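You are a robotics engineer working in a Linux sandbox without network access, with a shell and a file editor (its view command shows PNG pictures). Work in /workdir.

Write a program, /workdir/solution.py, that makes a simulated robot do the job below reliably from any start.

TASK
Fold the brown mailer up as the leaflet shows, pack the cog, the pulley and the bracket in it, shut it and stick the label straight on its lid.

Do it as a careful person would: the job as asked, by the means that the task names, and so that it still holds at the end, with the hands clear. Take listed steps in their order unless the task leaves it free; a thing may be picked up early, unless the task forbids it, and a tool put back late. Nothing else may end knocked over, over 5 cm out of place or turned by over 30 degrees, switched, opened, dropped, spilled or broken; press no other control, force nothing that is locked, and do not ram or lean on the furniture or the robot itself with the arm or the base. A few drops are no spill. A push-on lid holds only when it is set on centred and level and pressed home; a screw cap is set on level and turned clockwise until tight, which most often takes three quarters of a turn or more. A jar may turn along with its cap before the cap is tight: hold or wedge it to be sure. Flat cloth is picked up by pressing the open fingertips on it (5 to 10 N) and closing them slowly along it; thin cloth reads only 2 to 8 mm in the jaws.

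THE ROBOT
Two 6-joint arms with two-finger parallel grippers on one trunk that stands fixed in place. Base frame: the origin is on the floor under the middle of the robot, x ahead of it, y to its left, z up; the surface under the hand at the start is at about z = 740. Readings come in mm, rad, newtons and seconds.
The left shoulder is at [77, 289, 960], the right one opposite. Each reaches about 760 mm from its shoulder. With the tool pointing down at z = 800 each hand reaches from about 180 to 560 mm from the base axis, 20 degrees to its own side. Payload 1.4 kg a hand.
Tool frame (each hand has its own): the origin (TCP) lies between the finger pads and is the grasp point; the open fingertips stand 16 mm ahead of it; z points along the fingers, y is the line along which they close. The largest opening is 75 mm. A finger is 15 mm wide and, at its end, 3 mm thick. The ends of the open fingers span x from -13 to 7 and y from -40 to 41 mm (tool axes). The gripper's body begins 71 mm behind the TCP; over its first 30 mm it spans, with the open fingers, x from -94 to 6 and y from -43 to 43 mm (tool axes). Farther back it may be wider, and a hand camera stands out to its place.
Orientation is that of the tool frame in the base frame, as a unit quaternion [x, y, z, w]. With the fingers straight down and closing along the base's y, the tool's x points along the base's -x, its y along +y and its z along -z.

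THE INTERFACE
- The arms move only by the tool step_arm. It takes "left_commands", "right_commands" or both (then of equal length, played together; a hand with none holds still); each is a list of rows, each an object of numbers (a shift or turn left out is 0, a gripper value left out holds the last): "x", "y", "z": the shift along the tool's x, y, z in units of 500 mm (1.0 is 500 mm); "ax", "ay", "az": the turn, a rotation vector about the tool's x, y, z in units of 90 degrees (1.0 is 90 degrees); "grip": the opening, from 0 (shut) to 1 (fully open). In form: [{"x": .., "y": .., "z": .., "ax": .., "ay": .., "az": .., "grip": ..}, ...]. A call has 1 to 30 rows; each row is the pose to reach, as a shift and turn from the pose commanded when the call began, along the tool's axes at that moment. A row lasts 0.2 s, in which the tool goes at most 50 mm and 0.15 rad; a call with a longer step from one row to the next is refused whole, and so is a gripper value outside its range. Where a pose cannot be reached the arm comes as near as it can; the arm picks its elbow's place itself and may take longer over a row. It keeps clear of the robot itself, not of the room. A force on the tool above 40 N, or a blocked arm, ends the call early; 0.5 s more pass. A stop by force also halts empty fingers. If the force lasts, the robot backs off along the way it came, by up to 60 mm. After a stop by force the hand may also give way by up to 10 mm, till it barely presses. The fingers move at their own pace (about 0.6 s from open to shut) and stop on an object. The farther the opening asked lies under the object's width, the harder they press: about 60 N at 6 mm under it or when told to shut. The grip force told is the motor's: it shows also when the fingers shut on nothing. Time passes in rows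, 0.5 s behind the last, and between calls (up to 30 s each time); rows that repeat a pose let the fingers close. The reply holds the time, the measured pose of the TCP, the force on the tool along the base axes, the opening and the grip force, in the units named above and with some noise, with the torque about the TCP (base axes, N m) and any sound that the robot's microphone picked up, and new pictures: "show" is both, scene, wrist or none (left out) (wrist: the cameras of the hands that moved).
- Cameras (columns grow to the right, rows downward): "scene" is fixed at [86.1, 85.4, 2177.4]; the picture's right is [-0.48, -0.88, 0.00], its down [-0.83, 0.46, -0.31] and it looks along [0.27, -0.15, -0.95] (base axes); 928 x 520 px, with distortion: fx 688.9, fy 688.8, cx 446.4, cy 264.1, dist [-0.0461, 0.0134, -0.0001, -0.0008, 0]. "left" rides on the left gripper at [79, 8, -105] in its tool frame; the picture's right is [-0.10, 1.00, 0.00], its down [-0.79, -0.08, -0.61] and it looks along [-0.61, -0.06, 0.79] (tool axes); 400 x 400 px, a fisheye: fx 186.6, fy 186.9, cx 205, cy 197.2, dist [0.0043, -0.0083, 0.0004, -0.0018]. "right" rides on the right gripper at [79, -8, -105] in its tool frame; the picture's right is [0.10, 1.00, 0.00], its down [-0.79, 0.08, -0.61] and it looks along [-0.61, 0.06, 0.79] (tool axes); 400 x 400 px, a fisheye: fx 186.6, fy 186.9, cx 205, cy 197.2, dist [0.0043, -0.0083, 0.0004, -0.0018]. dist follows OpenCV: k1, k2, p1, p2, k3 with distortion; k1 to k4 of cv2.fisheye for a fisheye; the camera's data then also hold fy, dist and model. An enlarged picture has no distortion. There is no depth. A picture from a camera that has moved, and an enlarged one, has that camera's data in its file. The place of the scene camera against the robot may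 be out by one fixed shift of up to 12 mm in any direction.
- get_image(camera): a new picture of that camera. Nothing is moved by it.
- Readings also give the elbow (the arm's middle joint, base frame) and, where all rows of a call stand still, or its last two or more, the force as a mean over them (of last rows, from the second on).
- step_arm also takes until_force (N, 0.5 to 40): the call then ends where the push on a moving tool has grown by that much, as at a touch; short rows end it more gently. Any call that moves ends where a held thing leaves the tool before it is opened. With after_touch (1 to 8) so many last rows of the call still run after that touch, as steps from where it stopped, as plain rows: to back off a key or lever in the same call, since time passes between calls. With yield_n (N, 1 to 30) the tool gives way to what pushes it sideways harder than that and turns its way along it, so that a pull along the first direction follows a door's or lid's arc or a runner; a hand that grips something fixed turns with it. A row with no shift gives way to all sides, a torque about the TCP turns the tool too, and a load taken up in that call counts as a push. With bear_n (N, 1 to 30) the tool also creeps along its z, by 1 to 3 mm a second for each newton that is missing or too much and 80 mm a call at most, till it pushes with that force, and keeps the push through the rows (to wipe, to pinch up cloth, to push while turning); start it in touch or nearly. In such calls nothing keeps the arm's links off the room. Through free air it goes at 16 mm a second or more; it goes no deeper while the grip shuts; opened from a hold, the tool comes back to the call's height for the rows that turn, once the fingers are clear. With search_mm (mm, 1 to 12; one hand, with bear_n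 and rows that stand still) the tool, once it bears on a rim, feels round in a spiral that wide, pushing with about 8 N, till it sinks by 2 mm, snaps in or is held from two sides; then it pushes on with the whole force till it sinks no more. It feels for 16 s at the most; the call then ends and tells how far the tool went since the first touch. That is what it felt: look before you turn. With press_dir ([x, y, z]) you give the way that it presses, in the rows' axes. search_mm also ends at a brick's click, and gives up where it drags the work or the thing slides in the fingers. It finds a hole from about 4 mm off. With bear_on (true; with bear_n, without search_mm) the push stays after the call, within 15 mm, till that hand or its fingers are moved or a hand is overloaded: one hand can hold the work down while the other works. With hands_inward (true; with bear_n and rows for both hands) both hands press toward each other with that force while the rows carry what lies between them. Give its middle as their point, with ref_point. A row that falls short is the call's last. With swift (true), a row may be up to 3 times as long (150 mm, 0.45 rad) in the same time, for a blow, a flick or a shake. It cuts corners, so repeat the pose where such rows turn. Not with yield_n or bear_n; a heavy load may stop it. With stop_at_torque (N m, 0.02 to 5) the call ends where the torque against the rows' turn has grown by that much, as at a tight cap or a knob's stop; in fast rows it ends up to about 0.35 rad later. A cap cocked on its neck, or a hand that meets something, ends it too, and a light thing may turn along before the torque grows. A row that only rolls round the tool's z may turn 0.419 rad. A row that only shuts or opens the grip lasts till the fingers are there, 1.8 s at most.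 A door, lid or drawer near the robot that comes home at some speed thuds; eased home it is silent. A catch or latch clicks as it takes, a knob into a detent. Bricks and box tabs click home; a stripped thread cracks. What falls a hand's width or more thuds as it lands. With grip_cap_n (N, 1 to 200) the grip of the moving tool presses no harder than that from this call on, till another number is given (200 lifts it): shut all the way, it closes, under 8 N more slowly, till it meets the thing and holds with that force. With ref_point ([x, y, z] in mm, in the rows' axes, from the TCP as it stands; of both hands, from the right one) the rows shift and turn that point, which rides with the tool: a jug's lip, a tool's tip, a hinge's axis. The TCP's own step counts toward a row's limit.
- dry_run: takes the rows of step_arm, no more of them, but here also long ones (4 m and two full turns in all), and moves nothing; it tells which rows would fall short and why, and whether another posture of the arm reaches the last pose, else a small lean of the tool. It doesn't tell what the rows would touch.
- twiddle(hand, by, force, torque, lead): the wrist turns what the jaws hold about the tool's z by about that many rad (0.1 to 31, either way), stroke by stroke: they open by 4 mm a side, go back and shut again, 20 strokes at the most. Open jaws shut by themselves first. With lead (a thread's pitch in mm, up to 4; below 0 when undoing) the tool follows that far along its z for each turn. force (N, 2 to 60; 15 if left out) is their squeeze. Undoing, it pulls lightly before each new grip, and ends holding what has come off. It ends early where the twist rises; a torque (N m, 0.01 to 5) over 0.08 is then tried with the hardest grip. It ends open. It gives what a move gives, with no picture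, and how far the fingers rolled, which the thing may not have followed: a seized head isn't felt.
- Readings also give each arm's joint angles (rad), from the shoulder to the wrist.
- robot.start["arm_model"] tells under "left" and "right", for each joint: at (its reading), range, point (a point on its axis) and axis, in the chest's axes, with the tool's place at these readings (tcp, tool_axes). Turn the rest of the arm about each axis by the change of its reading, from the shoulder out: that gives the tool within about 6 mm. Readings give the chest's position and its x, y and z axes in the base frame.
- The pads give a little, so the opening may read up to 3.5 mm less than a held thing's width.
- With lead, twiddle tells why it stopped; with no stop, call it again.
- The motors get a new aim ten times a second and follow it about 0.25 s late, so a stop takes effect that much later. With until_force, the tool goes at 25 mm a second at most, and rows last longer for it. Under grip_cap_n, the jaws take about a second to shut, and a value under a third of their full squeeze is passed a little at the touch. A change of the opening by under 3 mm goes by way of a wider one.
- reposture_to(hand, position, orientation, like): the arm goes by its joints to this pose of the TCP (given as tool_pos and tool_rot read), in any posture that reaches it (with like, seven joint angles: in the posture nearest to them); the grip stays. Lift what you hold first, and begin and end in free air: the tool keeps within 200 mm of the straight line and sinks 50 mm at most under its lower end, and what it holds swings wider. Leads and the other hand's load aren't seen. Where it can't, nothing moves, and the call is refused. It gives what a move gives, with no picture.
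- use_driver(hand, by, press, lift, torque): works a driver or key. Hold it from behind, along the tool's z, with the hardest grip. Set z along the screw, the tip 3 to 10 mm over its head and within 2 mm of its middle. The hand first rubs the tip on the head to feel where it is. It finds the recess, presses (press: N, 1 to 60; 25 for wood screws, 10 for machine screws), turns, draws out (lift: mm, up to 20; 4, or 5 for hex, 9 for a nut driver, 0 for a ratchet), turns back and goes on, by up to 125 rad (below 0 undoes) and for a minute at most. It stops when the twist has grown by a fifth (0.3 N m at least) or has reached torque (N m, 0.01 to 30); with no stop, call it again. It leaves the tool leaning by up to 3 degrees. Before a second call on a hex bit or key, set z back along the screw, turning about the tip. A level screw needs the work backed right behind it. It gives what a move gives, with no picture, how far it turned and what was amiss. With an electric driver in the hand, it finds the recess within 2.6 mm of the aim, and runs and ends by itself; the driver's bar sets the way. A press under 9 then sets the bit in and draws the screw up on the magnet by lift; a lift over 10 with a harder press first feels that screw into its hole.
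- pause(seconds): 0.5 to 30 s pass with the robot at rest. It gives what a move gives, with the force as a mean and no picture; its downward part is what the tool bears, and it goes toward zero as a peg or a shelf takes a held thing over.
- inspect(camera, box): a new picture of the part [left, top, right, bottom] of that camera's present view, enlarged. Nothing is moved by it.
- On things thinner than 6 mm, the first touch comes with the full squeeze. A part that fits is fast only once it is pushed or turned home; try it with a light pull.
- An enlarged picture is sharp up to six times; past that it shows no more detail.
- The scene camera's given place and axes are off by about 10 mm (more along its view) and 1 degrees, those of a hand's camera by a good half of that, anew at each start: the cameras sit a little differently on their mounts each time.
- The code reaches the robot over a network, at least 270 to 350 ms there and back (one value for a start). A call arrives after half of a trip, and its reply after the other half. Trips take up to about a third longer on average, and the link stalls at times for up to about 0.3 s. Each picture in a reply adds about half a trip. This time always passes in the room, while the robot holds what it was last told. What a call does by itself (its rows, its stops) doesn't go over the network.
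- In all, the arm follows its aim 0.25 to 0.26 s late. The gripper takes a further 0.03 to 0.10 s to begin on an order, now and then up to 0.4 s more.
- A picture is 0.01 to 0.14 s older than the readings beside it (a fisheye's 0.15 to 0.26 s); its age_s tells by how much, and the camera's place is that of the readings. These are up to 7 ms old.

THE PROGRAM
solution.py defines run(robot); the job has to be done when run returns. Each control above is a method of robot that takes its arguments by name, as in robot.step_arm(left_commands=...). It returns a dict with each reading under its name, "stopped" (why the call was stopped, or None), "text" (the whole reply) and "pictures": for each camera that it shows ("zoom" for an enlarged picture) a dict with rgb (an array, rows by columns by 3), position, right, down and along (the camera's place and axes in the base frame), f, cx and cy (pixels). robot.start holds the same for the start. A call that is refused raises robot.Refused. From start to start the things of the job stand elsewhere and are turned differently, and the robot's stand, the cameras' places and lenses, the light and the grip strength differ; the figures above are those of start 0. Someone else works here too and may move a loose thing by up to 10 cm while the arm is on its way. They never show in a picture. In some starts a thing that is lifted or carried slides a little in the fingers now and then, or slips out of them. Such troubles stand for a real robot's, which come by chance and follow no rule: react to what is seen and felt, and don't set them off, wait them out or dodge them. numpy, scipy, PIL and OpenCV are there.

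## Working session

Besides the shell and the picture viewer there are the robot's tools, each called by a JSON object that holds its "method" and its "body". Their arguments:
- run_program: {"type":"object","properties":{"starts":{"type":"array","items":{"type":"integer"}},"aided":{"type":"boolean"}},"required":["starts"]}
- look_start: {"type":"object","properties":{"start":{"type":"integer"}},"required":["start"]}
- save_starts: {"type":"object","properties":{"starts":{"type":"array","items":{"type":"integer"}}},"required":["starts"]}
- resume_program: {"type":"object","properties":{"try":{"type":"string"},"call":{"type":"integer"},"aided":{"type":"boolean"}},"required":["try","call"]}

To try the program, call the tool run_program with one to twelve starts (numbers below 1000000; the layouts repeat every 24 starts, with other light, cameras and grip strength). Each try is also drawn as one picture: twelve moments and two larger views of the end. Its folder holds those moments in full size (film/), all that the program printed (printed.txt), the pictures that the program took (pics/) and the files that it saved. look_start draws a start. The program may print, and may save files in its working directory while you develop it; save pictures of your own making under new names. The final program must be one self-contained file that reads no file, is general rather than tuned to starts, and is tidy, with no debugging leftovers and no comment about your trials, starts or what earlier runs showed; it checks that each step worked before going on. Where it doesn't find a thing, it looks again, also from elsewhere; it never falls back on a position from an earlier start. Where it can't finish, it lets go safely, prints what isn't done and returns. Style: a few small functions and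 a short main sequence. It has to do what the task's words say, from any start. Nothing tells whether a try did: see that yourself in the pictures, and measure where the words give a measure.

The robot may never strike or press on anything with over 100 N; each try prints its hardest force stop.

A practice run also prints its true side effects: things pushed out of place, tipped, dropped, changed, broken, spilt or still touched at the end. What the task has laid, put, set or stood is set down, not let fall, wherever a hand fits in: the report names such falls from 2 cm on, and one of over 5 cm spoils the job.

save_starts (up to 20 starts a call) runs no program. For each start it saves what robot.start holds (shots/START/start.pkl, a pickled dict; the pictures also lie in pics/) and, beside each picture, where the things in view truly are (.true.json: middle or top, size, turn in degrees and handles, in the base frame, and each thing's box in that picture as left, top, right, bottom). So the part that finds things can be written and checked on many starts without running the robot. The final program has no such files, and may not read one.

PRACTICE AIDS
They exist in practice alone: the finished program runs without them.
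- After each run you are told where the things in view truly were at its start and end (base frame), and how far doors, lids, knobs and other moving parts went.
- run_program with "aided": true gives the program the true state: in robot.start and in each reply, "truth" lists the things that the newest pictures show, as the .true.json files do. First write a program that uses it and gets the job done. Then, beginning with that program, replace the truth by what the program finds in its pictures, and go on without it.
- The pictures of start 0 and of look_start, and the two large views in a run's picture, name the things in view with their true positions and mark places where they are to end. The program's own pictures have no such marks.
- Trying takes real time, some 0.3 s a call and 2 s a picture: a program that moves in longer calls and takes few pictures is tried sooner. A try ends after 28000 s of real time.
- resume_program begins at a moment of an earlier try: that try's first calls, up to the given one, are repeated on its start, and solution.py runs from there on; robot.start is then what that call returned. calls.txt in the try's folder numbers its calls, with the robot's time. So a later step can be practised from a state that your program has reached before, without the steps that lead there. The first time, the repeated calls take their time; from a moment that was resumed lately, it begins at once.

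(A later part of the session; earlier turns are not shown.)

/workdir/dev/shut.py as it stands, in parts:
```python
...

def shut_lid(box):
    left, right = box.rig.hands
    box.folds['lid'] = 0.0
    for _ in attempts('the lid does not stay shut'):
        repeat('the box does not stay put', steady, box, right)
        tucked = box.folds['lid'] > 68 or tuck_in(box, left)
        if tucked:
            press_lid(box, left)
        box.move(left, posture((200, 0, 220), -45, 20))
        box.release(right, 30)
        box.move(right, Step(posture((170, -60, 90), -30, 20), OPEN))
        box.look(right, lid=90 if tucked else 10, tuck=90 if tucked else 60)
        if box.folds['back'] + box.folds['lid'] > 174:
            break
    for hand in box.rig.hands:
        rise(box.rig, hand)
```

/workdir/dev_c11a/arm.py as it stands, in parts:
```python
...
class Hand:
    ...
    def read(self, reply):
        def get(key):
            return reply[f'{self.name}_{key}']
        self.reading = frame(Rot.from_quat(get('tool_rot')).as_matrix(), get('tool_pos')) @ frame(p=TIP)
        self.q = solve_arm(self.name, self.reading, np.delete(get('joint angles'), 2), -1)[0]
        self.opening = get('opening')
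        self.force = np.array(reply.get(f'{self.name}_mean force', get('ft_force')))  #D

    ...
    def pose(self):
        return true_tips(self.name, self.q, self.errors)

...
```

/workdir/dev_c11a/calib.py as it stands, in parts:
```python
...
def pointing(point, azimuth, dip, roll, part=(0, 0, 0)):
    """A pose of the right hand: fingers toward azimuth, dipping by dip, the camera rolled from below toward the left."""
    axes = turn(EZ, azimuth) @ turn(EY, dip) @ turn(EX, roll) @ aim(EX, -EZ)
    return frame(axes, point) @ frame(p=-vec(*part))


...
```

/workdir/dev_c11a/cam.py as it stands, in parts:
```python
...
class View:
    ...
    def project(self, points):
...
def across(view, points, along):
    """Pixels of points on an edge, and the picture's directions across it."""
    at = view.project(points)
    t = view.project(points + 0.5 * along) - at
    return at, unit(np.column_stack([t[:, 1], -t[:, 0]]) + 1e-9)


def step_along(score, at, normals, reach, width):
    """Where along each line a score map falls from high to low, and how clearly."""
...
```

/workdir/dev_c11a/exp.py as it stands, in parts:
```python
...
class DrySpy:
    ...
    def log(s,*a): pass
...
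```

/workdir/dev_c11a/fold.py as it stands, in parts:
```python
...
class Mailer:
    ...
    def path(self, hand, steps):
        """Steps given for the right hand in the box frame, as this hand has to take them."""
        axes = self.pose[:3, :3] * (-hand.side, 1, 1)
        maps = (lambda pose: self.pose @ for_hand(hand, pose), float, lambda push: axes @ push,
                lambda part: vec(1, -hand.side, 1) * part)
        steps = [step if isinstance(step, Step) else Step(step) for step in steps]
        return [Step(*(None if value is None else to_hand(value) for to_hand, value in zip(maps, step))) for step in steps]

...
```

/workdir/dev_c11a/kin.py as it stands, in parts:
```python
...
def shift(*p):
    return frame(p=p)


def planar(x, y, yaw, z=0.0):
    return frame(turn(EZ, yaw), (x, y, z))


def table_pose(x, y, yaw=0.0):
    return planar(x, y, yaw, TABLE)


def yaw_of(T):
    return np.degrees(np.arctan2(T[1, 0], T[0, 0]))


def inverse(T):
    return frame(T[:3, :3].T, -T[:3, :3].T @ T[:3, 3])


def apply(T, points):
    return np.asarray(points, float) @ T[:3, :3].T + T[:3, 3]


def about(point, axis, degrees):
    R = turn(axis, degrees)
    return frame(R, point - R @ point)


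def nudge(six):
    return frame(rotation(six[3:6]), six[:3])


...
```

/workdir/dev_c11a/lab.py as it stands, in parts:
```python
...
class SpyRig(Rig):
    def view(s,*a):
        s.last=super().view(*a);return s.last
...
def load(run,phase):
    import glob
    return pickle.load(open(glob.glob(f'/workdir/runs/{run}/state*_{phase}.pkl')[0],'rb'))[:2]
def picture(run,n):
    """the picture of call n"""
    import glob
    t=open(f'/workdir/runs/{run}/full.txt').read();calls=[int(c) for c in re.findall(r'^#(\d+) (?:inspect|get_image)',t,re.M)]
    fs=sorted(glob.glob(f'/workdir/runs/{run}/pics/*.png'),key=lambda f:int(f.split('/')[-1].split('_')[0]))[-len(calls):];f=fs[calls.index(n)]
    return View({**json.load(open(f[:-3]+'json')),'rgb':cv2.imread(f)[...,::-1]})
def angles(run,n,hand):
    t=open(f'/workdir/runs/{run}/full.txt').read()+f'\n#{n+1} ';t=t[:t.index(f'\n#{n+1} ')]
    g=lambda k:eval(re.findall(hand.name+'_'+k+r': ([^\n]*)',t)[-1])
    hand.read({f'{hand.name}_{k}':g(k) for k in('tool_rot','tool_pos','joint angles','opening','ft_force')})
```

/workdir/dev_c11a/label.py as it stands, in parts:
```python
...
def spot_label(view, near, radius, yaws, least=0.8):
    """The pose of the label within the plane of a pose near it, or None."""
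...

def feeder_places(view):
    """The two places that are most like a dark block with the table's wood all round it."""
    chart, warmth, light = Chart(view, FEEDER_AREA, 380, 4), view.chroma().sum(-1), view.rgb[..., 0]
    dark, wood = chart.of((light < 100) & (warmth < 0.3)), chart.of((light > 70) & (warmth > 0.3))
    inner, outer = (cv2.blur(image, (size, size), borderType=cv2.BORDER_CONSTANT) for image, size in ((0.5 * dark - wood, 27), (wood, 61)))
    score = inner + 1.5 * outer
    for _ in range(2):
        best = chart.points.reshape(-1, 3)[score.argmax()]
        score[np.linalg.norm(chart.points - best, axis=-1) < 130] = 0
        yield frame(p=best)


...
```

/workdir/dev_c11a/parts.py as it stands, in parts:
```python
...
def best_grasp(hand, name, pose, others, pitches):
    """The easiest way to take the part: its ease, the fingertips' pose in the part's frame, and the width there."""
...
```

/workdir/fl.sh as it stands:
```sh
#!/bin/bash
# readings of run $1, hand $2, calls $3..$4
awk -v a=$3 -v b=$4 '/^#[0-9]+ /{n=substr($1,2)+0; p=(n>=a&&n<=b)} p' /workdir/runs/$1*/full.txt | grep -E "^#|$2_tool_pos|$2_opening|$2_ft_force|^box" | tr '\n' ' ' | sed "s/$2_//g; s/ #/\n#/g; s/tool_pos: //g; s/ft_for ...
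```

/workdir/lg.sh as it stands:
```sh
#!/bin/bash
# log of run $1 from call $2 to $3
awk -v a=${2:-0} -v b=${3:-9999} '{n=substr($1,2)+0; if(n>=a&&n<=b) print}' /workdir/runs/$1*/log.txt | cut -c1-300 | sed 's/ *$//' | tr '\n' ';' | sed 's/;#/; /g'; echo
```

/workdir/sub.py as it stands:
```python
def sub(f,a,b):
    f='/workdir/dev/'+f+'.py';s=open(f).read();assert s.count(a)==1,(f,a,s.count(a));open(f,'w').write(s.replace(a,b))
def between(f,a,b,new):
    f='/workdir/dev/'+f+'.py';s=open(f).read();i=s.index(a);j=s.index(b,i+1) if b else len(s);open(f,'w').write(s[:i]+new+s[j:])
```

View /workdir/runs/094_start58/film.png

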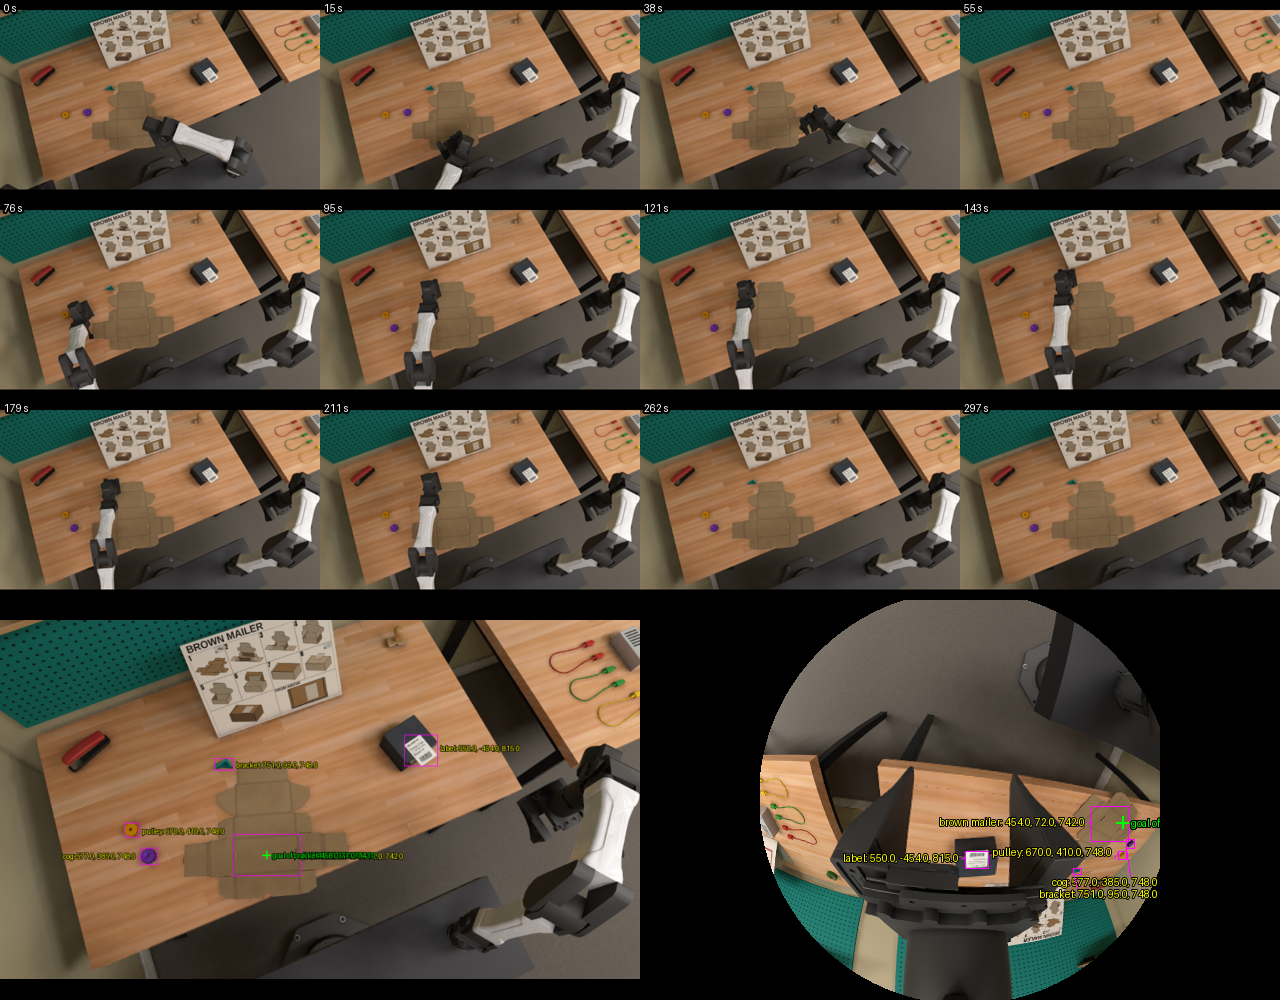

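```bash
cd /workdir; ./fl.sh 094_start58 left 74 81 220; ./lg.sh 091_start34 46 100; cat > t61.py <<'E'
import sys; sys.path.insert(0,'/workdir/dev')
from lab import *
for run,calls in (('094_start58',(79,92,105)),('091_start34',())):
    box,_=load(run,'survey');h=box.rig.left
    print(np.round(h.errors,4))
    if not calls:
        calls=[int(x) for x in re.findall(r'#(\d+) grasped \S+ 6',open(f'runs/{run}/log.txt').read())]
    for n in calls:
        angles(run,n,h);print(n,np.round(apply(inverse(box.G)@h.pose,vec(*PAD)),1),np.round(h.pose[:3,2],2),np.round(h.pose[:3,1],2),np.round(h.q,2))
    P=box.G@table_pose(719,119,103)
    e,g,w=best_grasp(h,'bracket',P,[],(-10,5,20,30,40,47,51));print(e,np.round(g,2),w,apply(inverse(box.G)@P@g,vec(*PAD)))
E
python t61.py
```

```text
#74 {2} [196.2, 555.5, 1000.5] F [-0.3, 1.1, -0.7] o 34.1 box[452, 72, 741] -108 t0 
#75 reposture_to {'hand': 'left', 'position': [662.8394181506014, 111.37584083980555, 860.9899385645148], 'orientation': [0.08417612366694932, 0.9085830822427764, -0.03729168354973426, 0.4074315810104185], 'like': [0.324
#76 pause {'seconds': 0.5} [662.5, 109.9, 863.1] F [0.2, 1.1, 0.4] o 34.1 box[452, 72, 741] -108 t0 
#77 pause {'seconds': 0.5} [662.5, 109.9, 863.1] F [0.3, -0.2, 0.1] o 34.1 box[452, 72, 741] -108 t0 
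#79 {13} [706.7, 108.4, 760.8] F [0.3, 0.5, -0.6] o 0.0 box[452, 72, 741] -108 t0 
#80 {3} [706.7, 108.4, 760.7] F [-0.6, 0.2, 0.9] o 34.1 box[452, 72, 741] -108 t0 
#81 {5} [701.6, 110.8, 860.3] F [-3.4, 1.5, -0.3] o 34.1 box[452, 72, 741] -108 t0  
#50 calibrated (6 6) 0.91 3.39; 50 G (-5.6 -6 -0.3); 53 found cog (0.1 -3.6) 0.9; 55 found pulley (-0.3 -5.8) 0.95; 57 found label (-3.7 1.1 -0.7) 0.99; 57 table 332 604 (435 25) (410 25); 57 == survey; 59 found cog (0.1 -3.6) 0.9; 61 found pulley (-0.3 -5.8) 0.95; 66 close look cog ((3 2) 0) 0.9; 67 grasped 41 43; 68 aside cog (632 276) (580 375) 8.21; 75 found cog (0.5 -4.9) 0.89; 77 found pulley (-0.3 -5.8) 0.95; 82 close look bracket ((-2 -1) -4) 0.88; 83 grasped 5.8 6; 84 aside bracket (712 110) (460 375) 17; 91 found cog (0.5 -4.9) 0.89; 93 found pulley (-0.3 -5.8) 0.95; 94 bring_blank X=452 Y=72 yaw=-108;
[[-3.36 -3.76 -0.49 -0.   -0.02 -0.01]
 [ 0.01 -0.    0.02 -0.06  0.02  0.02]
 [ 0.    0.    0.    0.    0.   -0.  ]
 [-0.   -0.   -0.    0.    0.    0.  ]
 [-3.32  3.6   4.25 -0.   -0.01  0.01]]
79 [711.5 102.9 758.8] [ 0.76 -0.19 -0.62] [0.24 0.97 0.  ] [0.29 1.36 0.7  0.23 1.6  0.03]
92 [721.9 105.7 752.6] [ 0.74 -0.24 -0.63] [ 0.31  0.95 -0.  ] [ 0.27  1.49  0.45  0.36  1.53 -0.03]
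105 [734.2  79.4 753.2] [ 0.79 -0.3  -0.54] [0.36 0.93 0.01] [ 0.3   1.52  0.47  0.2   1.5  -0.05]
0.3668166994577201 [[  0.22   0.94  -0.27 -20.7 ]
 [  0.59  -0.34  -0.73   2.32]
 [ -0.78   0.    -0.63  13.61]
 [  0.     0.     0.     1.  ]] 6 [716.45  98.91 757.  ]
[[-13.37  -2.89  -2.97   0.    -0.02  -0.01]
 [  0.01   0.     0.    -0.05   0.02   0.02]
 [ -0.     0.     0.    -0.     0.01  -0.  ]
 [  0.    -0.    -0.     0.     0.    -0.  ]
 [  4.85   5.99  -2.82  -0.01   0.     0.  ]]
83 [716.4  96.1 757.4] [ 0.77 -0.14 -0.63] [ 0.18  0.98 -0.  ] [0.31 1.46 0.51 0.34 1.67 0.08]
0.6210584240269544 [[  0.22   0.94  -0.27 -20.7 ]
 [  0.59  -0.34  -0.73   2.32]
 [ -0.78   0.    -0.63  13.61]
 [  0.     0.     0.     1.  ]] 6 [716.45  98.91 757.  ]
```

```bash
cd /workdir; cat dev/calib.py; sed -n 1,148p dev/kin.py | grep -A7 "^def posture\|^def pointing\|^def for_hand\|^TIP\|^Q_LOW"
```

```text
from arm import *

# ---------------------------------------------------------------- calibration
FINGER_ENDS = np.array([(5.5, -38.7, -0.4), (5.5, 38.7, -0.4)])


def finger_ends(view, tips):
    """Pixels of the ends of the two open fingers."""
    grey = cv2.GaussianBlur(view.rgb[..., 0], (0, 0), 0.7)
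    found = []
    for end in FINGER_ENDS:
        at, root = view.project(apply(tips, [end, end + vec(0, np.sign(end[1]) * 6, -45)]))
        size = np.linalg.norm(at - root)
        rows, columns = np.indices(grey.shape)
        pixels = np.stack([columns, rows], -1)
        near = np.linalg.norm(pixels - at, axis=-1) < size
        dark, light = np.percentile(grey[near], (3, 60))
        _, parts, stats, _ = cv2.connectedComponentsWithStats(np.uint8(near & (grey < (dark + light) / 2)))
        finger = pixels[parts == 1 + stats[1:, cv2.CC_STAT_AREA].argmax()]
        way = (at - root) / size
        reach = finger @ way
        last = finger[reach > reach.max() - size / 12].mean(0)
        found.append(last + way * (reach.max() + 0.4 - last @ way))
    return np.array(found)


def fit_arms(sights, blank):
    """Fit the arms' errors to what their cameras saw: (motor angles, the view posed against the blank, the pixels of
    the fingertips) for each picture. Gives the blank's pose as the arms have it."""
    size = ERROR_SPREAD.size
    loads = {hand: [gravity_torques(hand.name, q) for q, _, _ in seen] for hand, seen in sights.items()}
    fingers = {hand: np.median([pixels for _, _, pixels in seen], 0) for hand, seen in sights.items()}
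    known = {}

    def tips_for(hand, errors):
        key = (hand.name, errors[:4].tobytes())
        if key not in known:
            known[key] = [true_tips(hand.name, q, errors, load) for (q, _, _), load in zip(sights[hand], loads[hand])]
        return known[key]

    def unpack(x):
        return blank @ planar(*x[:3]) @ inverse(blank), x[3:].reshape(-1, *ERROR_SPREAD.shape) * ERROR_SPREAD

    def residuals(x):
        moved, all_errors = unpack(x)
        out = [x[3:]]
        for hand, errors in zip(sights, all_errors):
            unmount = inverse(hand.mount @ nudge(errors[4]))
            for tips, (_, view, _) in zip(tips_for(hand, errors), sights[hand]):
                gap = inverse(tips) @ moved @ view.pose @ unmount
                out += [gap[:3, 3] / 0.7, rotvec(gap[:3, :3]) / 0.003]
            out.append((view.project(apply(view.pose @ unmount, FINGER_ENDS)) - fingers[hand]).ravel() / 0.3)
        return np.concatenate(out)

    fit = least_squares(residuals, np.zeros(3 + len(sights) * size), loss='soft_l1', f_scale=2, max_nfev=15)
    fit_arms.res = fit.fun[2 * size:]  #D
    moved, all_errors = unpack(fit.x)
    for hand, errors in zip(sights, all_errors):
        hand.errors = errors
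    return moved @ blank


def posture(point, heading, pitch=0.0, bank=0.0, part=(0, 0, 0)):
    """A pose of the right hand: camera toward heading, leaning that way by pitch and to the right of it by bank.
    This part of the hand (fingertip frame) lies at the point."""
    axes = turn(EZ, heading) @ turn(EY, pitch) @ turn(EX, bank) @ np.diag([1.0, -1, -1])
    return frame(axes, point) @ frame(p=-vec(*part))


def pointing(point, azimuth, dip, roll, part=(0, 0, 0)):
    """A pose of the right hand: fingers toward azimuth, dipping by dip, the camera rolled from below toward the left."""
    axes = turn(EZ, azimuth) @ turn(EY, dip) @ turn(EX, roll) @ aim(EX, -EZ)
    return frame(axes, point) @ frame(p=-vec(*part))


def for_hand(hand, pose):
    """A pose given for the right hand in the box frame, mirrored if it is the left hand that takes it."""
    return np.diag([-hand.side, 1, 1, 1]) @ pose @ np.diag([1, -hand.side, 1, 1])


def park(rig, hand):
    rig.jump(hand, posture((200, 560 * hand.side, TABLE + 240), 180))


VIEWPOINTS = [posture((170, 0, 110), -90), posture((150, -40, 100), -90, 42, -30), posture((50, -70, 100), -90, 38, 10),
              posture((-20, 0, 110), -82, 12, -43), posture((50, -40, 100), 0, 30, 10), pointing((110, 55, 110), 165, 50, 100),
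              posture((55, 110, 80), 0, 35), pointing((120, 55, 90), 168, 36, -40), pointing((110, -40, 80), 175, 48, -25),
              posture((170, 20, 90), -90, -20, -40), posture((70, -50, 70), -75, 22, -22), posture((85, 0, 60), -90, 35)]


def calibrate(rig, blank, count):
    """Look at the flat blank from several postures to learn where hands and cameras truly are. Gives its pose."""
    sights = {hand: [] for hand in rig.hands}
    place = table_pose(*np.clip(blank[:2, 3], (380, -30), (430, 70)), -90)
    before = rig.scene_view(surroundings(blank, {}))
    place_camera(before, blank)
    for hand in rig.hands:
        rig.move(hand, Step(grip=OPEN))
        for pose in VIEWPOINTS:
            if len(sights[hand]) == count:
                break
            rig.jump(hand, place @ for_hand(hand, pose))
            view = rig.hand_view(hand)
            fingers = finger_ends(view, hand.pose)
            if place_camera(view, blank) > 110 and distance(view.pose, hand.camera) < 80:
                sights[hand].append((hand.q, view, fingers))
        park(rig, hand)
        require(len(sights[hand]) > 0.6 * count, f'the {hand.name} camera does not see the blank')
    after = rig.scene_view(surroundings(blank, {}))
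    place_camera(after, blank)
    require(distance(before.pose @ inverse(after.pose) @ blank, blank) < 3, 'the blank moved while it was looked at')
    found = fit_arms(sights, blank)
    view = rig.scene_view(surroundings(found, {}))
    given = view.pose
    place_camera(view, found)
    rig.scene_error = view.pose @ inverse(given) @ rig.scene_error
    note('calibrated', [len(s) for s in sights.values()], fit_arms.res.std(), np.abs(fit_arms.res).max())  #D
    return found
TIP = np.array([0.0, 0.0, 16.0])            # middle of the shut fingertips, tool frame


NOTES = [print]  #D
def note(*a): NOTES[0](*a)  #D
def vec(*v):
    return np.array(v, float)

--
Q_LOW = vec(-2.583, -1.536, 0.42, -1.536, 0.035, -2.059)
Q_HIGH = vec(3.019, 2.059, 3.054, 1.536, 3.107, 2.059)


def chain(hand, q):
    """Frames of the six links and of the fingertips at joint angles q."""
    s = SIDE[hand]
    y = 300 * s
```

```bash
cd /workdir; cat > solution.py <<'E'
import sys; sys.path.insert(0,'/workdir/dev')
from lab import *
def run(robot):
    robot.get_image(camera='left')
    robot.inspect(camera='left',box=[120,100,290,270])
    import numpy as np
    R=Rot.from_quat(robot.start['left_tool_rot']).as_matrix()
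    for i in range(10):
        d=R.T@vec(0,0,-4)/500
        r=robot.step_arm(left_commands=[dict(x=d[0],y=d[1],z=d[2])]*3)
        print(r['left_tool_pos'],r['left_ft_force'],r.get('left_mean force'),[t['centre'] for t in r['truth'] if t['name']=='bracket'])
    robot.inspect(camera='left',box=[120,100,290,270])
E
sed -n 76,82p runs/094_start58/calls.txt | cut -c1-100
```

```text
76 96.0 s pause
77 97.3 s pause
78 97.7 s inspect
79 102.0 s step_arm
80 103.7 s step_arm
81 105.5 s step_arm
82 107.4 s reposture_to
```

{"method": "resume_program", "body": {"try": "094_start58", "call": 80, "aided": true}}

```text
start 58: the program ran to its end; ended at 120 s after 13 calls; force stops 0; side effects: none; picture: runs/095_start58/film.png
truly, at the start (base frame, mm): brown mailer middle [452.0, 72.0, 741.0], turned -108.0 degrees; cog middle [636.0, 286.0, 748.0], turned -150.0 degrees; brown mailer inside top [456.0, 70.0, 743.0], turned -108.0 degrees; pulley middle [670.0, 410.0, 748.0], turned -4.0 degrees; bracket middle [719.0, 119.0, 748.0], turned 103.0 degrees; label middle [550.0, -454.0, 815.0], turned -78.0 degrees; brown mailer right front ear middle [338.0, -10.0, 741.0], turned to -0.0 degrees (shut 90.0, open 0.0); brown mailer right inner wall middle [391.0, -120.0, 741.0], turned to -0.0 degrees (shut 90.0, open 0.0); brown mailer right wall top middle [402.0, -85.0, 741.0], turned to -0.0 degrees (shut 90.0, open 0.0); brown mailer right outer wall middle [413.0, -50.0, 741.0], turned to -0.0 degrees (shut 90.0, open 0.0); brown mailer front wall middle [371.0, 98.0, 741.0], turned to 0.0 degrees (shut 90.0, open 0.0); brown mailer right back ear middle [498.0, -61.0, 741.0], turned to 0.0 degrees (shut 90.0, open 0.0); brown mailer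 back wall middle [533.0, 46.0, 741.0], turned to -0.0 degrees (shut 90.0, open 0.0); brown mailer left front ear middle [406.0, 205.0, 741.0], turned to -0.0 degrees (shut 90.0, open 0.0); brown mailer right lid wing middle [580.0, -81.0, 741.0], turned to 0.0 degrees (shut 90.0, open 0.0); brown mailer left outer wall middle [491.0, 193.0, 741.0], turned to -0.0 degrees (shut 90.0, open 0.0)
truly, at the end (base frame, mm): brown mailer middle [452.0, 72.0, 741.0], turned -108.0 degrees; cog middle [577.0, 385.0, 748.0], turned -141.0 degrees; brown mailer inside top [456.0, 70.0, 743.0], turned -108.0 degrees; pulley middle [670.0, 410.0, 748.0], turned -4.0 degrees; bracket middle [727.0, 121.0, 748.0], turned 109.0 degrees; label middle [550.0, -454.0, 815.0], turned -78.0 degrees; brown mailer left lid wing middle [645.0, 122.0, 741.0], turned to 0.0 degrees (shut 90.0, open 0.0); brown mailer tuck flap middle [690.0, -4.0, 741.0], turned to -0.0 degrees (shut 90.0, open 0.0); brown mailer lid middle [613.0, 20.0, 741.0], turned to -0.0 degrees (shut 90.0, open 0.0); brown mailer left back ear middle [566.0, 154.0, 741.0], turned to 0.0 degrees (shut 90.0, open 0.0); brown mailer back wall middle [533.0, 46.0, 741.0], turned to -0.0 degrees (shut 90.0, open 0.0); brown mailer right lid wing middle [580.0, -81.0, 741.0], turned to 0.0 degrees (shut 90.0, open 0.0); brown mailer left outer wall middle [491.0, 193.0, 741.0], turned to -0.0 degrees (shut 90.0, open 0.0); brown mailer left inner wall middle [513.0, 263.0, 741.0], turned to -0.0 degrees (shut 90.0, open 0.0); brown mailer right back ear middle [498.0, -61.0, 741.0], turned to 0.0 degrees (shut 90.0, open 0.0); brown mailer left front ear middle [406.0, 205.0, 741.0], turned to -0.0 degrees (shut 90.0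, open 0.0)
truly, parts that move: brown mailer right front ear turns from 90 (shut) to 0 (open) degrees: -0 at the start, -0 to -0 on the way, -0 at the end; brown mailer right inner wall turns from 90 (shut) to 0 (open) degrees: -0 at the start, -0 to -0 on the way, -0 at the end; brown mailer right wall top turns from 90 (shut) to 0 (open) degrees: -0 at the start, -0 to -0 on the way, -0 at the end; brown mailer right outer wall turns from 90 (shut) to 0 (open) degrees: -0 at the start, -0 to -0 on the way, -0 at the end; brown mailer front wall turns from 90 (shut) to 0 (open) degrees: 0 at the start, 0 to 0 on the way, 0 at the end; brown mailer right back ear turns from 90 (shut) to 0 (open) degrees: 0 at the start, 0 to 0 on the way, 0 at the end; brown mailer back wall turns from 90 (shut) to 0 (open) degrees: -0 at the start, -0 to -0 on the way, -0 at the end; brown mailer left front ear turns from 90 (shut) to 0 (open) degrees: -0 at the start, -0 to -0 on the way, -0 at the end
[705.8, 108.8, 756.1] [-0.6, 0.0, 0.8] [-1.71, 0.39, 0.43] [[725.0, 122.0, 748.0]]
[704.9, 108.9, 750.1] [-2.5, 0.4, 1.8] [-3.78, 1.05, 0.92] [[725.0, 122.0, 748.0]]
[705.1, 108.8, 747.4] [-1.4, 0.3, 1.1] [-1.82, 0.63, 0.81] [[725.0, 122.0, 748.0]]
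[706.1, 108.6, 747.0] [-2.2, 0.6, 0.9] [-4.28, 1.49, 1.87] [[725.0, 122.0, 748.0]]
[708.3, 108.0, 747.5] [-1.2, 0.1, 1.2] [-1.61, 0.64, 1.24] [[725.0, 122.0, 748.0]]
[709.3, 107.4, 746.5] [-3.5, 1.0, 2.8] [-5.36, 1.3, 3.56] [[725.0, 122.0, 748.0]]
[710.6, 106.5, 746.1] [-3.5, 2.0, 4.2] [-5.8, 2.01, 4.29] [[725.0, 122.0, 748.0]]
[712.0, 106.3, 745.9] [-4.4, 1.1, 3.7] [-6.42, 2.18, 5.17] [[725.0, 122.0, 748.0]]
[712.9, 105.8, 745.9] [-4.7, 1.7, 5.6] [-6.83, 1.85, 5.97] [[725.0, 122.0, 748.0]]
[714.9, 105.1, 745.3] [-3.8, 1.1, 3.7] [-1.88, 0.83, 3.45] [[727.0, 121.0, 748.0]]
```

```bash
cd /workdir; cat mont.sh; ls runs/095_start58/pics; grep -n "bracket" runs/094_start58/full.txt | head -3 | cut -c1-200; python - <<'E'
import sys; sys.path.insert(0,'/workdir/dev')
from lab import *
import glob
ims=[np.uint8(picture('094_start58',n).rgb)[...,::-1] for n in (78,91)]+[cv2.imread(f) for f in sorted(glob.glob('runs/095_start58/pics/*zoom*.png'))]
cv2.imwrite('v/m.png',np.hstack([cv2.resize(i,(380,380)) for i in ims]))
E
```

```text
#!/bin/bash
# montage of last run's pictures: cols width indices...
d=$(ls -d /workdir/runs/* | tail -1); c=$1; w=$2; shift; shift
F=($(ls $d/pics/*.png | sort -V)); o=()
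if [ $# -eq 0 ]; then o=("${F[@]}"); else for i in "$@"; do o+=("${F[$i]}"); done; fi
python /workdir/tile.py /workdir/v/a.png $c $w "${o[@]}"
099_left.json
099_left.png
100_zoom.json
100_zoom.png
113_zoom.json
113_zoom.png
```

View /workdir/v/m.png

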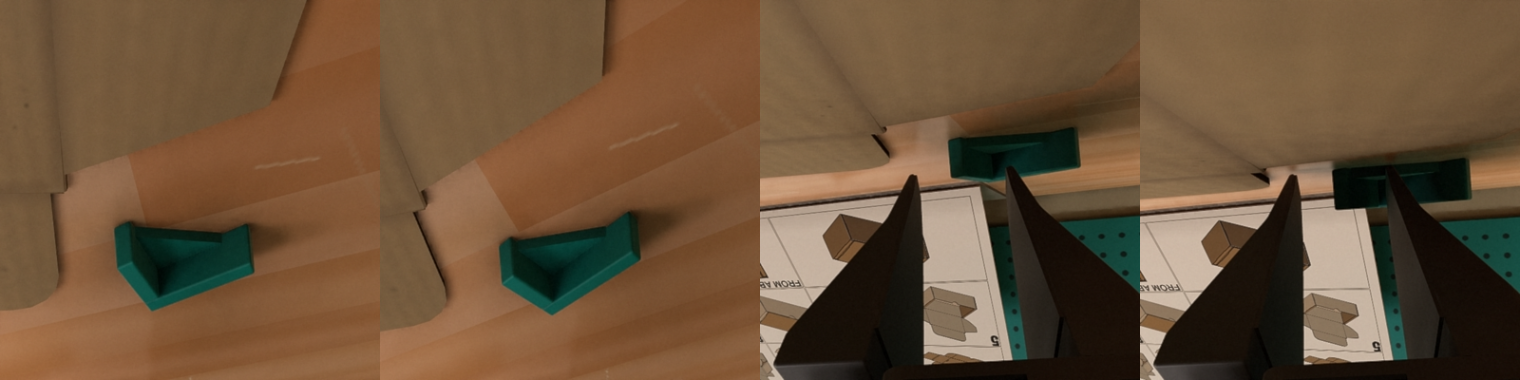

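```bash
cd /workdir; sed -n 1,188p dev/cam.py; ./fl.sh 094_start66 right 490 493; ./fl.sh 094_start71 right 513 519
```

```text
from box import *

# ---------------------------------------------------------------- pictures
class View:
    """A picture with its lens and the pose of its camera."""

    def __init__(self, picture, pose=None):
        self.rgb = picture['rgb'].astype(np.float32)
        self.focal = vec(picture['f'], picture.get('fy', picture['f']))
        self.centre = vec(picture['cx'], picture['cy'])
        self.dist = np.asarray(picture.get('dist', np.zeros(5)), float)
        self.fisheye = picture.get('model') == 'fisheye'
        axes = np.column_stack([picture[k] for k in ('right', 'down', 'along')])
        self.pose = frame(Rot.from_matrix(axes).as_matrix(), picture['position']) if pose is None else pose

    def project(self, points):
        p = apply(inverse(self.pose), points)
        k = self.dist
        if self.fisheye:
            r = np.hypot(p[..., 0], p[..., 1]) + 1e-9
            a = np.arctan2(r, p[..., 2])
            a2 = np.minimum(a * a, 1.8)
            xy = p[..., :2] * (a * (1 + a2 * (k[0] + a2 * (k[1] + a2 * (k[2] + a2 * k[3])))) / r)[..., None]
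        else:
            x, y = p[..., 0] / p[..., 2], p[..., 1] / p[..., 2]
            r2 = np.minimum(x * x + y * y, 3.0)
            s = 1 + r2 * (k[0] + r2 * (k[1] + r2 * k[4]))
            xy = np.stack([x * s + 2 * k[2] * x * y + k[3] * (r2 + 2 * x * x),
                           y * s + k[2] * (r2 + 2 * y * y) + 2 * k[3] * x * y], -1)
        return xy * self.focal + self.centre

    def holds(self, pixels, margin=3):
        size = vec(*self.rgb.shape[1::-1])
        inside = np.all((pixels >= margin) & (pixels <= size - 1 - margin), -1)
        if self.fisheye:
            inside &= np.linalg.norm(pixels - self.centre, axis=-1) < size[0] / 2 - margin
        return inside

    def chroma(self, blur=0.8):
        log = np.log(cv2.GaussianBlur(self.rgb, (0, 0), blur) + 4)
        return log[..., :2] - log[..., 1:]


def sample(image, pixels):
    return cv2.remap(image, np.float32(pixels), None, cv2.INTER_LINEAR, borderMode=cv2.BORDER_REPLICATE)


def across(view, points, along):
    """Pixels of points on an edge, and the picture's directions across it."""
    at = view.project(points)
    t = view.project(points + 0.5 * along) - at
    return at, unit(np.column_stack([t[:, 1], -t[:, 0]]) + 1e-9)


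def step_along(score, at, normals, reach, width):
    """Where along each line a score map falls from high to low, and how clearly."""
    s = np.arange(-reach - width, reach + width + 0.01, 0.5)
    total = np.cumsum(sample(score, at[:, None] + normals[:, None] * s[None, :, None]), 1)
    w = int(2 * width)
    drop = (2 * total[:, w:-w] - total[:, :-2 * w] - total[:, 2 * w:]) / w
    return peak(drop, s[w:-w] + 0.25)


def peak(rows, s):
    i = np.clip(rows.argmax(1), 1, rows.shape[1] - 2)
    a, b, c = (rows[np.arange(len(rows)), i + d] for d in (-1, 0, 1))
    shift = np.clip(0.5 * (a - c) / np.minimum(a - 2 * b + c, -1e-9), -1, 1)
    return s[i] + shift * (s[1] - s[0]), np.where((b >= a) & (b >= c), b, 0.0)


def sharpest(view, at, normals, reach):
    """Where along each line the colour changes most, and by how much."""
    s = np.arange(-reach - 1, reach + 1.01, 0.5)
    line = sample(view.rgb, at[:, None] + normals[:, None] * s[None, :, None])
    change = np.linalg.norm(line[:, 4:] - line[:, :-4], axis=2) / (np.linalg.norm(line.mean(1), axis=1)[:, None] + 20)
    return peak(change, s[2:-2])


class Chart:
    """A picture laid on a square patch of a plane."""

    def __init__(self, view, plane, radius, cell):
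        self.plane, self.cell, self.middle = plane, cell, int(radius / cell)
        ticks = np.arange(-self.middle, self.middle + 1) * cell
        self.points = apply(plane, np.stack(np.meshgrid(ticks, ticks, 0), -1)[:, :, 0])
        self.pixels = view.project(self.points)
        self.seen = view.holds(self.pixels)
        self.eye = apply(inverse(plane), view.pose[:3, 3])

    def of(self, image):
        return sample(np.float32(image), self.pixels) * self.seen

    def cells(self, points):
        rays = apply(inverse(self.plane), points) - self.eye
        return (self.eye - rays * self.eye[2] / rays[..., 2:])[..., :2] / self.cell + self.middle

    def cover(self, faces, pose):
        return paint([self.cells(apply(pose, face)) for face in faces], self.seen.shape)

    def match(self, score, faces, pose, yaws, pull=0.0):
        """Turn a body by one of these angles and shift it along the plane to where it covers the best score.
        Gives that pose and the mean score. Each mm and degree away from the given pose costs pull."""
        best = (-np.inf, pose)
        for yaw in yaws:
            turned = pose @ frame(turn(EZ, yaw))
            polygons = [self.cells(apply(turned, face)) for face in faces]
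            corner = np.floor(np.vstack(polygons).min(0))
            stencil = paint([p - corner for p in polygons], np.int32(np.vstack(polygons).max(0) - corner + 2)[::-1])
            pad = max(stencil.shape) // 2
            means = cv2.matchTemplate(np.pad(score, pad), np.float32(stencil / stencil.sum()), cv2.TM_CCORR)
            shifts = (np.dstack(np.indices(means.shape)[::-1]) - pad - corner) * self.cell
            means = means - pull * (np.linalg.norm(shifts, axis=-1) + abs(yaw))
            if means.max() > best[0]:
                best = means.max(), frame(p=self.plane[:3, :2] @ shifts.reshape(-1, 2)[means.argmax()]) @ turned
        return best[::-1]


def card_map(view, pose):
    """1 where the picture shows card, -1 where it shows the table's wood, 0 elsewhere. Both are to be seen round pose.
    The wood is the redder of the two, and the only one so bright that its red may clip."""
    red, yellow = np.moveaxis(view.chroma(), -1, 0)
    hue, warmth, chart = red - 0.6 * yellow, red + yellow, Chart(view, pose, 280, 3)
    light = cv2.GaussianBlur(view.rgb[..., 0], (0, 0), 0.8)
    near = (chart.of(warmth) > 0.25) & (chart.of(light) > 70)
    unclipped = chart.of(hue)[near & (chart.of(light) < 240)]
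    if len(unclipped) < 200:
        return np.zeros_like(hue)
    hue = np.where(light > 243, np.maximum(hue, np.percentile(unclipped, 15) + 0.09), hue)
    hues = chart.of(hue)[near]
    card, wood = np.percentile(hues, (4, 90))
    for _ in range(4):
        card, wood = np.median(hues[hues < (card + wood) / 2]), np.median(hues[hues >= (card + wood) / 2])
    excess = (card + wood) / 2 - hue
    warm = (warmth > 0.62 * np.median(chart.of(warmth)[near])) & (np.abs(excess) < 0.2) & (light > 30)
    return np.float32(np.clip(excess / (0.3 * (wood - card)), -1, 1) * warm)


def outline_in(view, card, pose, folds, reach):
    """The mailer's outline against the table: for each point its panel, its place on the flat blank, the pixel where
    it shows within reach of where it should, and the direction across the edge there."""
    frames = [pose @ T for T in panel_frames(folds).values()]
    rims = [(i, points + z * EZ, outward) for i, (points, outward) in enumerate(RIMS.values()) for z in (0, CARD)]
    shown = [across(view, apply(frames[i], points), np.cross(EZ, outward) @ frames[i][:3, :3].T) for i, points, outward in rims]
    polygons = [at for at, _ in shown] if view.fisheye else [view.project(apply(pose, face)) for face in faces_of(folds)]
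    mask = np.float32(paint(polygons, card.shape))
    panels = np.concatenate([np.full(len(points), i) for i, points, _ in rims] * 2)
    points, at = np.vstack([points for _, points, _ in rims] * 2), np.vstack([at for at, _ in shown] * 2)
    normals = np.vstack([sign * n for sign in (1, -1) for _, n in shown])
    beyond = sample(mask, at[:, None] + normals[:, None] * np.linspace(1.7, reach + 4, 8)[None, :, None])
    offset, clear = step_along(card, at, normals, reach, max(3, reach // 2))
    found = at + normals * offset[:, None]
    if reach <= 4:
        offset, change = sharpest(view, found, normals, 1.5)
        found = found + normals * (offset * (change > 0))[:, None]
    good = (beyond.max(1) < 0.5) & (clear > 1.15) & view.holds(found, 6)
    return panels[good], points[good], found[good], normals[good]


def outline_errors(view, outline, pose, folds):
    panels, points, found, normals = outline
    frames = np.array(list(panel_frames(folds).values()))[panels]
    points = np.einsum('nij,nj->ni', frames[:, :3, :3], points) + frames[:, :3, 3]
    return np.sum((view.project(apply(pose, points)) - found) * normals, 1)


def fit_outline(view, card, state, x, reaches):
    """Adjust x, which counts in standard deviations, till the mailer's state(x), its pose and folds, fits the picture.
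    Also tells how many points of its outline then agree."""
    for reach in reaches:
        outline = outline_in(view, card, *state(x), reach)
        if not len(outline[0]):
            return x, 0
        def errors(x):
            e = outline_errors(view, outline, *state(x)) / (reach / 6)
            return np.r_[np.sign(e) * np.sqrt(np.log1p(e * e)), x]
        x = least_squares(errors, x, max_nfev=6).x
    return x, np.sum(np.abs(outline_errors(view, outline, *state(x))) < reach / 2.5)


def place_camera(view, blank):
    """Move the view's camera till the flat blank at this pose fits the picture. Tells how many points agree."""
    def state(x):
        return view.pose @ nudge(x * vec(12, 12, 12, .08, .08, .08)) @ inverse(view.pose) @ rough, {}
    card, chart = card_map(view, blank), Chart(view, blank, 380, 5)
    rough = chart.match(chart.of(card), faces_of({}), blank, range(-9, 10, 3))[0]
    x, agree = fit_outline(view, card, state, np.zeros(6), (24, 16, 12, 8, 6, 4, 3, 3))
    view.pose = blank @ inverse(state(x)[0]) @ view.pose
    return agree
#490 get_image {'camera': 'right'} box[408, 28, 741] -88 t0 front=88 RBE=90 RFE=89 RI=92 RO=90 RT=88 RW=89 tuck=88
#491 {10} [379.1, -416.9, 838.2] F [0.0, 1.1, 1.7] o 0.0 box[408, 28, 741] -88 t0 front=88 lid=92 RBE=90 RFE=89 RI=92 RO=90 RT=88 RW=89 tuck=88
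#492 {11} [395.3, -425.3, 934.3] F [0.3, -0.4, -0.5] o 0.0 box[408, 28, 741] -88 t0 RBE=90 RFE=89 RI=92 RO=90 RT=88 RW=89
#493 {16} [371.4, 7.5, 887.0] F [-0.3, -3.7, 0.2] o 0.0 box[408, 28, 741] -88 t0 back=91 front=88 lid=92 RBE=90 RFE=89 RI=92 RO=90 RT=88 RW=89 tuck=88 
#513 pause {'seconds': 0.5} [306.8, -426.7, 865.5] F [0.1, 0.1, 0.5] o 44.0 box[400, 28, 741] -90 t0 RBE=90 RFE=90 RI=93 RO=90 RT=87 RW=89
#514 get_image {'camera': 'right'} box[400, 28, 741] -90 t0 RBE=90 RFE=90 RI=93 RO=90 RT=87 RW=89
#515 {10} [340.6, -433.3, 842.0] F [-0.5, -1.1, -0.1] o 2.0 box[400, 28, 741] -90 t0 RBE=90 RFE=90 RI=93 RO=90 RT=87 RW=89
#516 {'left_commands': 1, 1} [330.6, -430.1, 824.3] F [0.8, 0.1, -1.1] o 1.8 box[400, 28, 741] -90 t0 RBE=90 RFE=90 RI=93 RO=90 RT=87 RW=89
#517 reposture_to {'hand': 'left', 'position': [193.76317496906836, 553.2620763932524, 1001.3745076123163], 'orientation': [0.02115301092972871, 0.999388567039826, -0.017922971050491128, -0.0213028004
#518 {2} [330.5, -430.1, 824.2] F [0.4, 0.9, -0.5] o 1.8 box[400, 28, 741] -90 t0 RBE=90 RFE=90 RI=93 RO=90 RT=87 RW=89
#519 {11} [355.7, -433.8, 924.4] F [-0.5, -0.3, -1.2] o 1.8 box[400, 28, 741] -90 t0 RBE=90 RFE=90 RI=93 RO=90 RT=87 RW=89 
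```

```bash
cd /workdir; python - <<'E'
import sys; sys.path.insert(0,'/workdir/dev')
from lab import *
ims=[np.uint8(picture(r,n).rgb)[...,::-1] for r,n in (('094_start66',490),('094_start66',500),('094_start71',514),('094_start52',501))]
cv2.imwrite('v/m.png',np.hstack([cv2.resize(i,(400,400)) for i in ims]))
E
```

```text
(no output)
```

View /workdir/v/m.png

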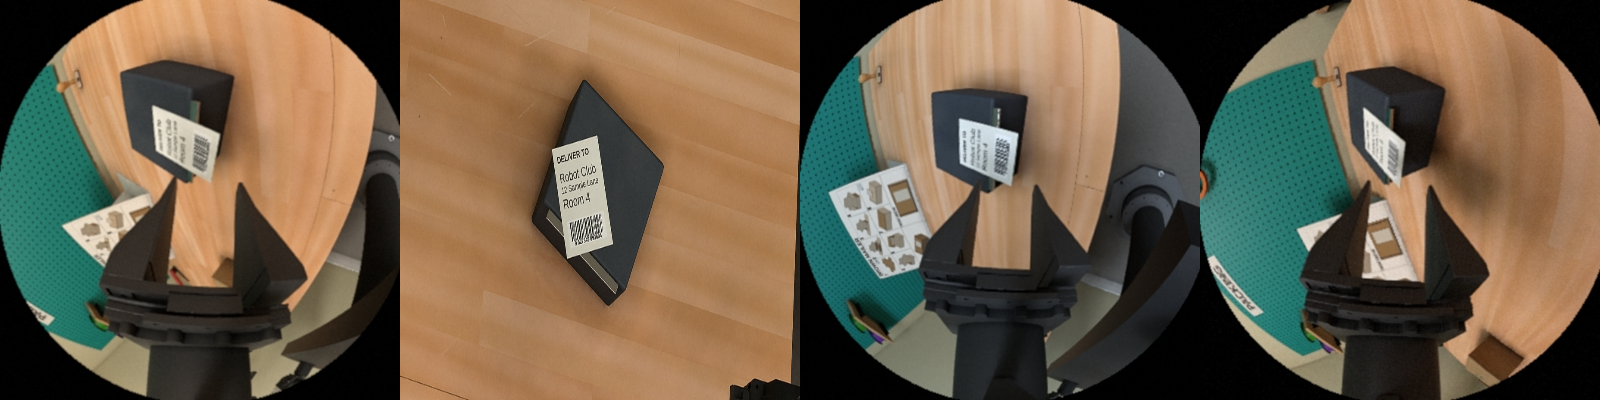

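```bash
cd /workdir; python - <<'E'
from sub import *
sub('label','def feeder_places','''def fit_label(view, pose):
    """The label's pose in space, from its edges in a close view, or None if they do not fit."""
    points, outward = map(raised, rim(LABEL[:, :2], 3))
    light, x = np.log(cv2.GaussianBlur(view.rgb[..., 2], (0, 0), 0.6) + 150), np.zeros(6)
    def placed(x):
        return pose @ nudge(x * vec(8, 8, 8, .02, .02, .05))
    pixel = np.ptp(view.project(apply(pose, LABEL)), axis=0).max() / 90
    for reach in pixel * vec(4, 3, 2, 2):
        at, normals = across(view, apply(placed(x), points), np.cross(outward, EZ) @ pose[:3, :3].T)
        found = at + normals * step_along(light, at, normals, round(reach), max(1, round(pixel)))[0][:, None]
        def errors(x):
            return np.r_[np.sum((view.project(apply(placed(x), points)) - found) * normals, 1) / (0.3 * pixel), x]
        fit = least_squares(errors, x, loss='cauchy')
        x = fit.x
    fit_label.share = np.mean(np.abs(fit.fun) < 2)  #D
    return placed(x) if np.mean(np.abs(fit.fun) < 2) > 0.7 else None


def feeder_places''')
E
cat > t62.py <<'E'
import sys; sys.path.insert(0,'/workdir/dev')
from lab import *
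import glob,os
for d in sorted(glob.glob('runs/09[14]_*'))+sorted(glob.glob('runs/08[0-9]_*')):
    run=d[5:]
    if not os.path.exists(d+'/log.txt') or not glob.glob(d+'/state*shut_lid.pkl'): continue
    t=open(d+'/log.txt').read();t=t[t.index('== shut_lid'):]
    box,_=load(run,'shut_lid');h=box.rig.right
    for m in re.finditer(r'#(\d+) label way (.*)\n#(\d+) close look (.*)\n((?:.*\n)*?).*in hand (.*)',t):
        n=int(m[3]);v=picture(run,n);angles(run,n,h);v.pose=h.camera
        dip,slant,roll=map(float,m[2].split()[:3])
        label=h.pose@shift(0,0,45)@inverse(about(PINCH,EX,-dip)@pointing(PINCH,90+slant,0,roll));label=planar(*label[:2,3],yaw_of(label),815)
        seen=spot_label(v,label,90,range(-12,13,4));f=fit_label(v,seen)
        if f is None: print(run,'nofit',fit_label.share);continue
        before=h.pose@shift(0,0,45);angles(run,n+1,h)
        print(run,m[2][:9],'dz %.1f'%(f[2,3]-815),'%.2f'%fit_label.share,'aim',np.round(apply(inverse(f),before[:3,3]),1),'got',np.round(apply(inverse(f),h.pose[:3,3]),1),h.opening,'STOP'*('STOP' in m[5]),m[6])
E
python t62.py
```

```text
091_start30 35 15 -90 dz 1.9 0.99 aim [ -3.5 -29.1  -4. ] got [ -4.  -22.3   7.5] 0.0  ((0.8 -2.4) 0) 0.91
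091_start33 35 15 -90 dz 1.1 1.00 aim [ -6.2 -27.3  -2.4] got [ -7.  -23.7   7.3] 0.3  ((4.8 3.2) -0) 0.91
091_start48 45 15 -90 dz 1.1 1.00 aim [  0.3 -28.6  -1.3] got [ -1.1 -22.3  12.4] 0.2 STOP ((-0.8 0.8) -0.5) 0.92
091_start51 35 45 90  dz 2.5 0.99 aim [ -2.2 -26.4  -1. ] got [ -2.8 -22.4   7.3] 0.4  ((3.2 -0.8) -0.5) 0.83
091_start53 45 -15 -9 dz 4.0 0.99 aim [ -5.3 -26.   -6.2] got [ -1.5 -19.5   6.3] 0.6  ((3.2 -1.6) 3.5) 0.88
091_start60 35 15 -90 dz 1.4 0.99 aim [ -6.1 -27.7  -2.2] got [ -7.8 -16.7  17.3] 0.0  ((4 2.4) -3.5) 0.94
091_start61 35 45 90  dz 2.7 0.99 aim [ -1.7 -26.9  -4.2] got [ -2.2 -23.    8.5] 0.2  ((2.4 3.2) -0.5) 0.82
091_start62 35 15 -90 dz 3.5 0.98 aim [ -5.4 -28.8  -5.8] got [ -5.8 -20.7   7.2] 0.0  ((3.2 0.8) 0.5) 0.91
091_start64 35 15 -90 dz 3.2 0.96 aim [ -5.5 -25.9  -4.5] got [ -7.4 -16.7   7. ] 0.0  ((1.6 0.8) -0.5) 0.92
094_start52 35 15 -90 dz 2.9 0.99 aim [ -3.4 -28.2  -5.6] got [ -4.6 -23.    8.1] 0.3 STOP ((3.2 1.6) -0.5) 0.9
094_start59 35 -30 -9 dz 2.4 0.94 aim [ -5.4 -25.7  -2.6] got [ -1.3 -24.9   7.3] 0.3  ((4.8 -1.6) 3.5) 0.88
094_start63 35 15 -90 dz 1.1 0.99 aim [ -4.6 -28.8  -3.6] got [ -5.  -21.9   7.9] 0.1  ((1.6 1.6) 0.5) 0.93
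094_start65 35 15 -90 dz 3.8 0.96 aim [ -4.  -25.4  -5.8] got [ -4.  -22.7   6.2] 0.2  ((1.6 0.8) -0.5) 0.91
094_start66 55 15 -90 dz 1.5 1.00 aim [ -3.7 -29.9  -1.9] got [ -6.  -23.9   3.7] 0.0  None -0.07
094_start67 55 0 -90  dz 2.6 0.98 aim [ -5.3 -28.5  -3.5] got [ -2.3 -18.3   9. ] 1.5 STOP ((4 -4.8) -3.5) 0.91
094_start68 35 -30 -9 dz 2.1 0.99 aim [  0.1 -27.3  -3.6] got [ -0.2 -24.4   7.6] 0.4  ((1.6 0.8) 0.5) 0.87
094_start69 35 15 -90 dz 2.2 0.99 aim [ -6.1 -26.8  -2.3] got [ -6.8 -20.    7.4] 0.3  ((2.4 1.6) 0.5) 0.92
094_start71 55 0 -90  dz 2.3 0.95 aim [ -5.5 -29.1  -2. ] got [ -5.1 -19.9  12.6] 2.0 STOP None 0
094_start71 55 0 -90  dz 4.1 1.00 aim [ -5.8 -28.7  -5.4] got [ -5.7 -20.2   7.8] 0.3  ((4.8 -2.4) 0.5) 0.92
```

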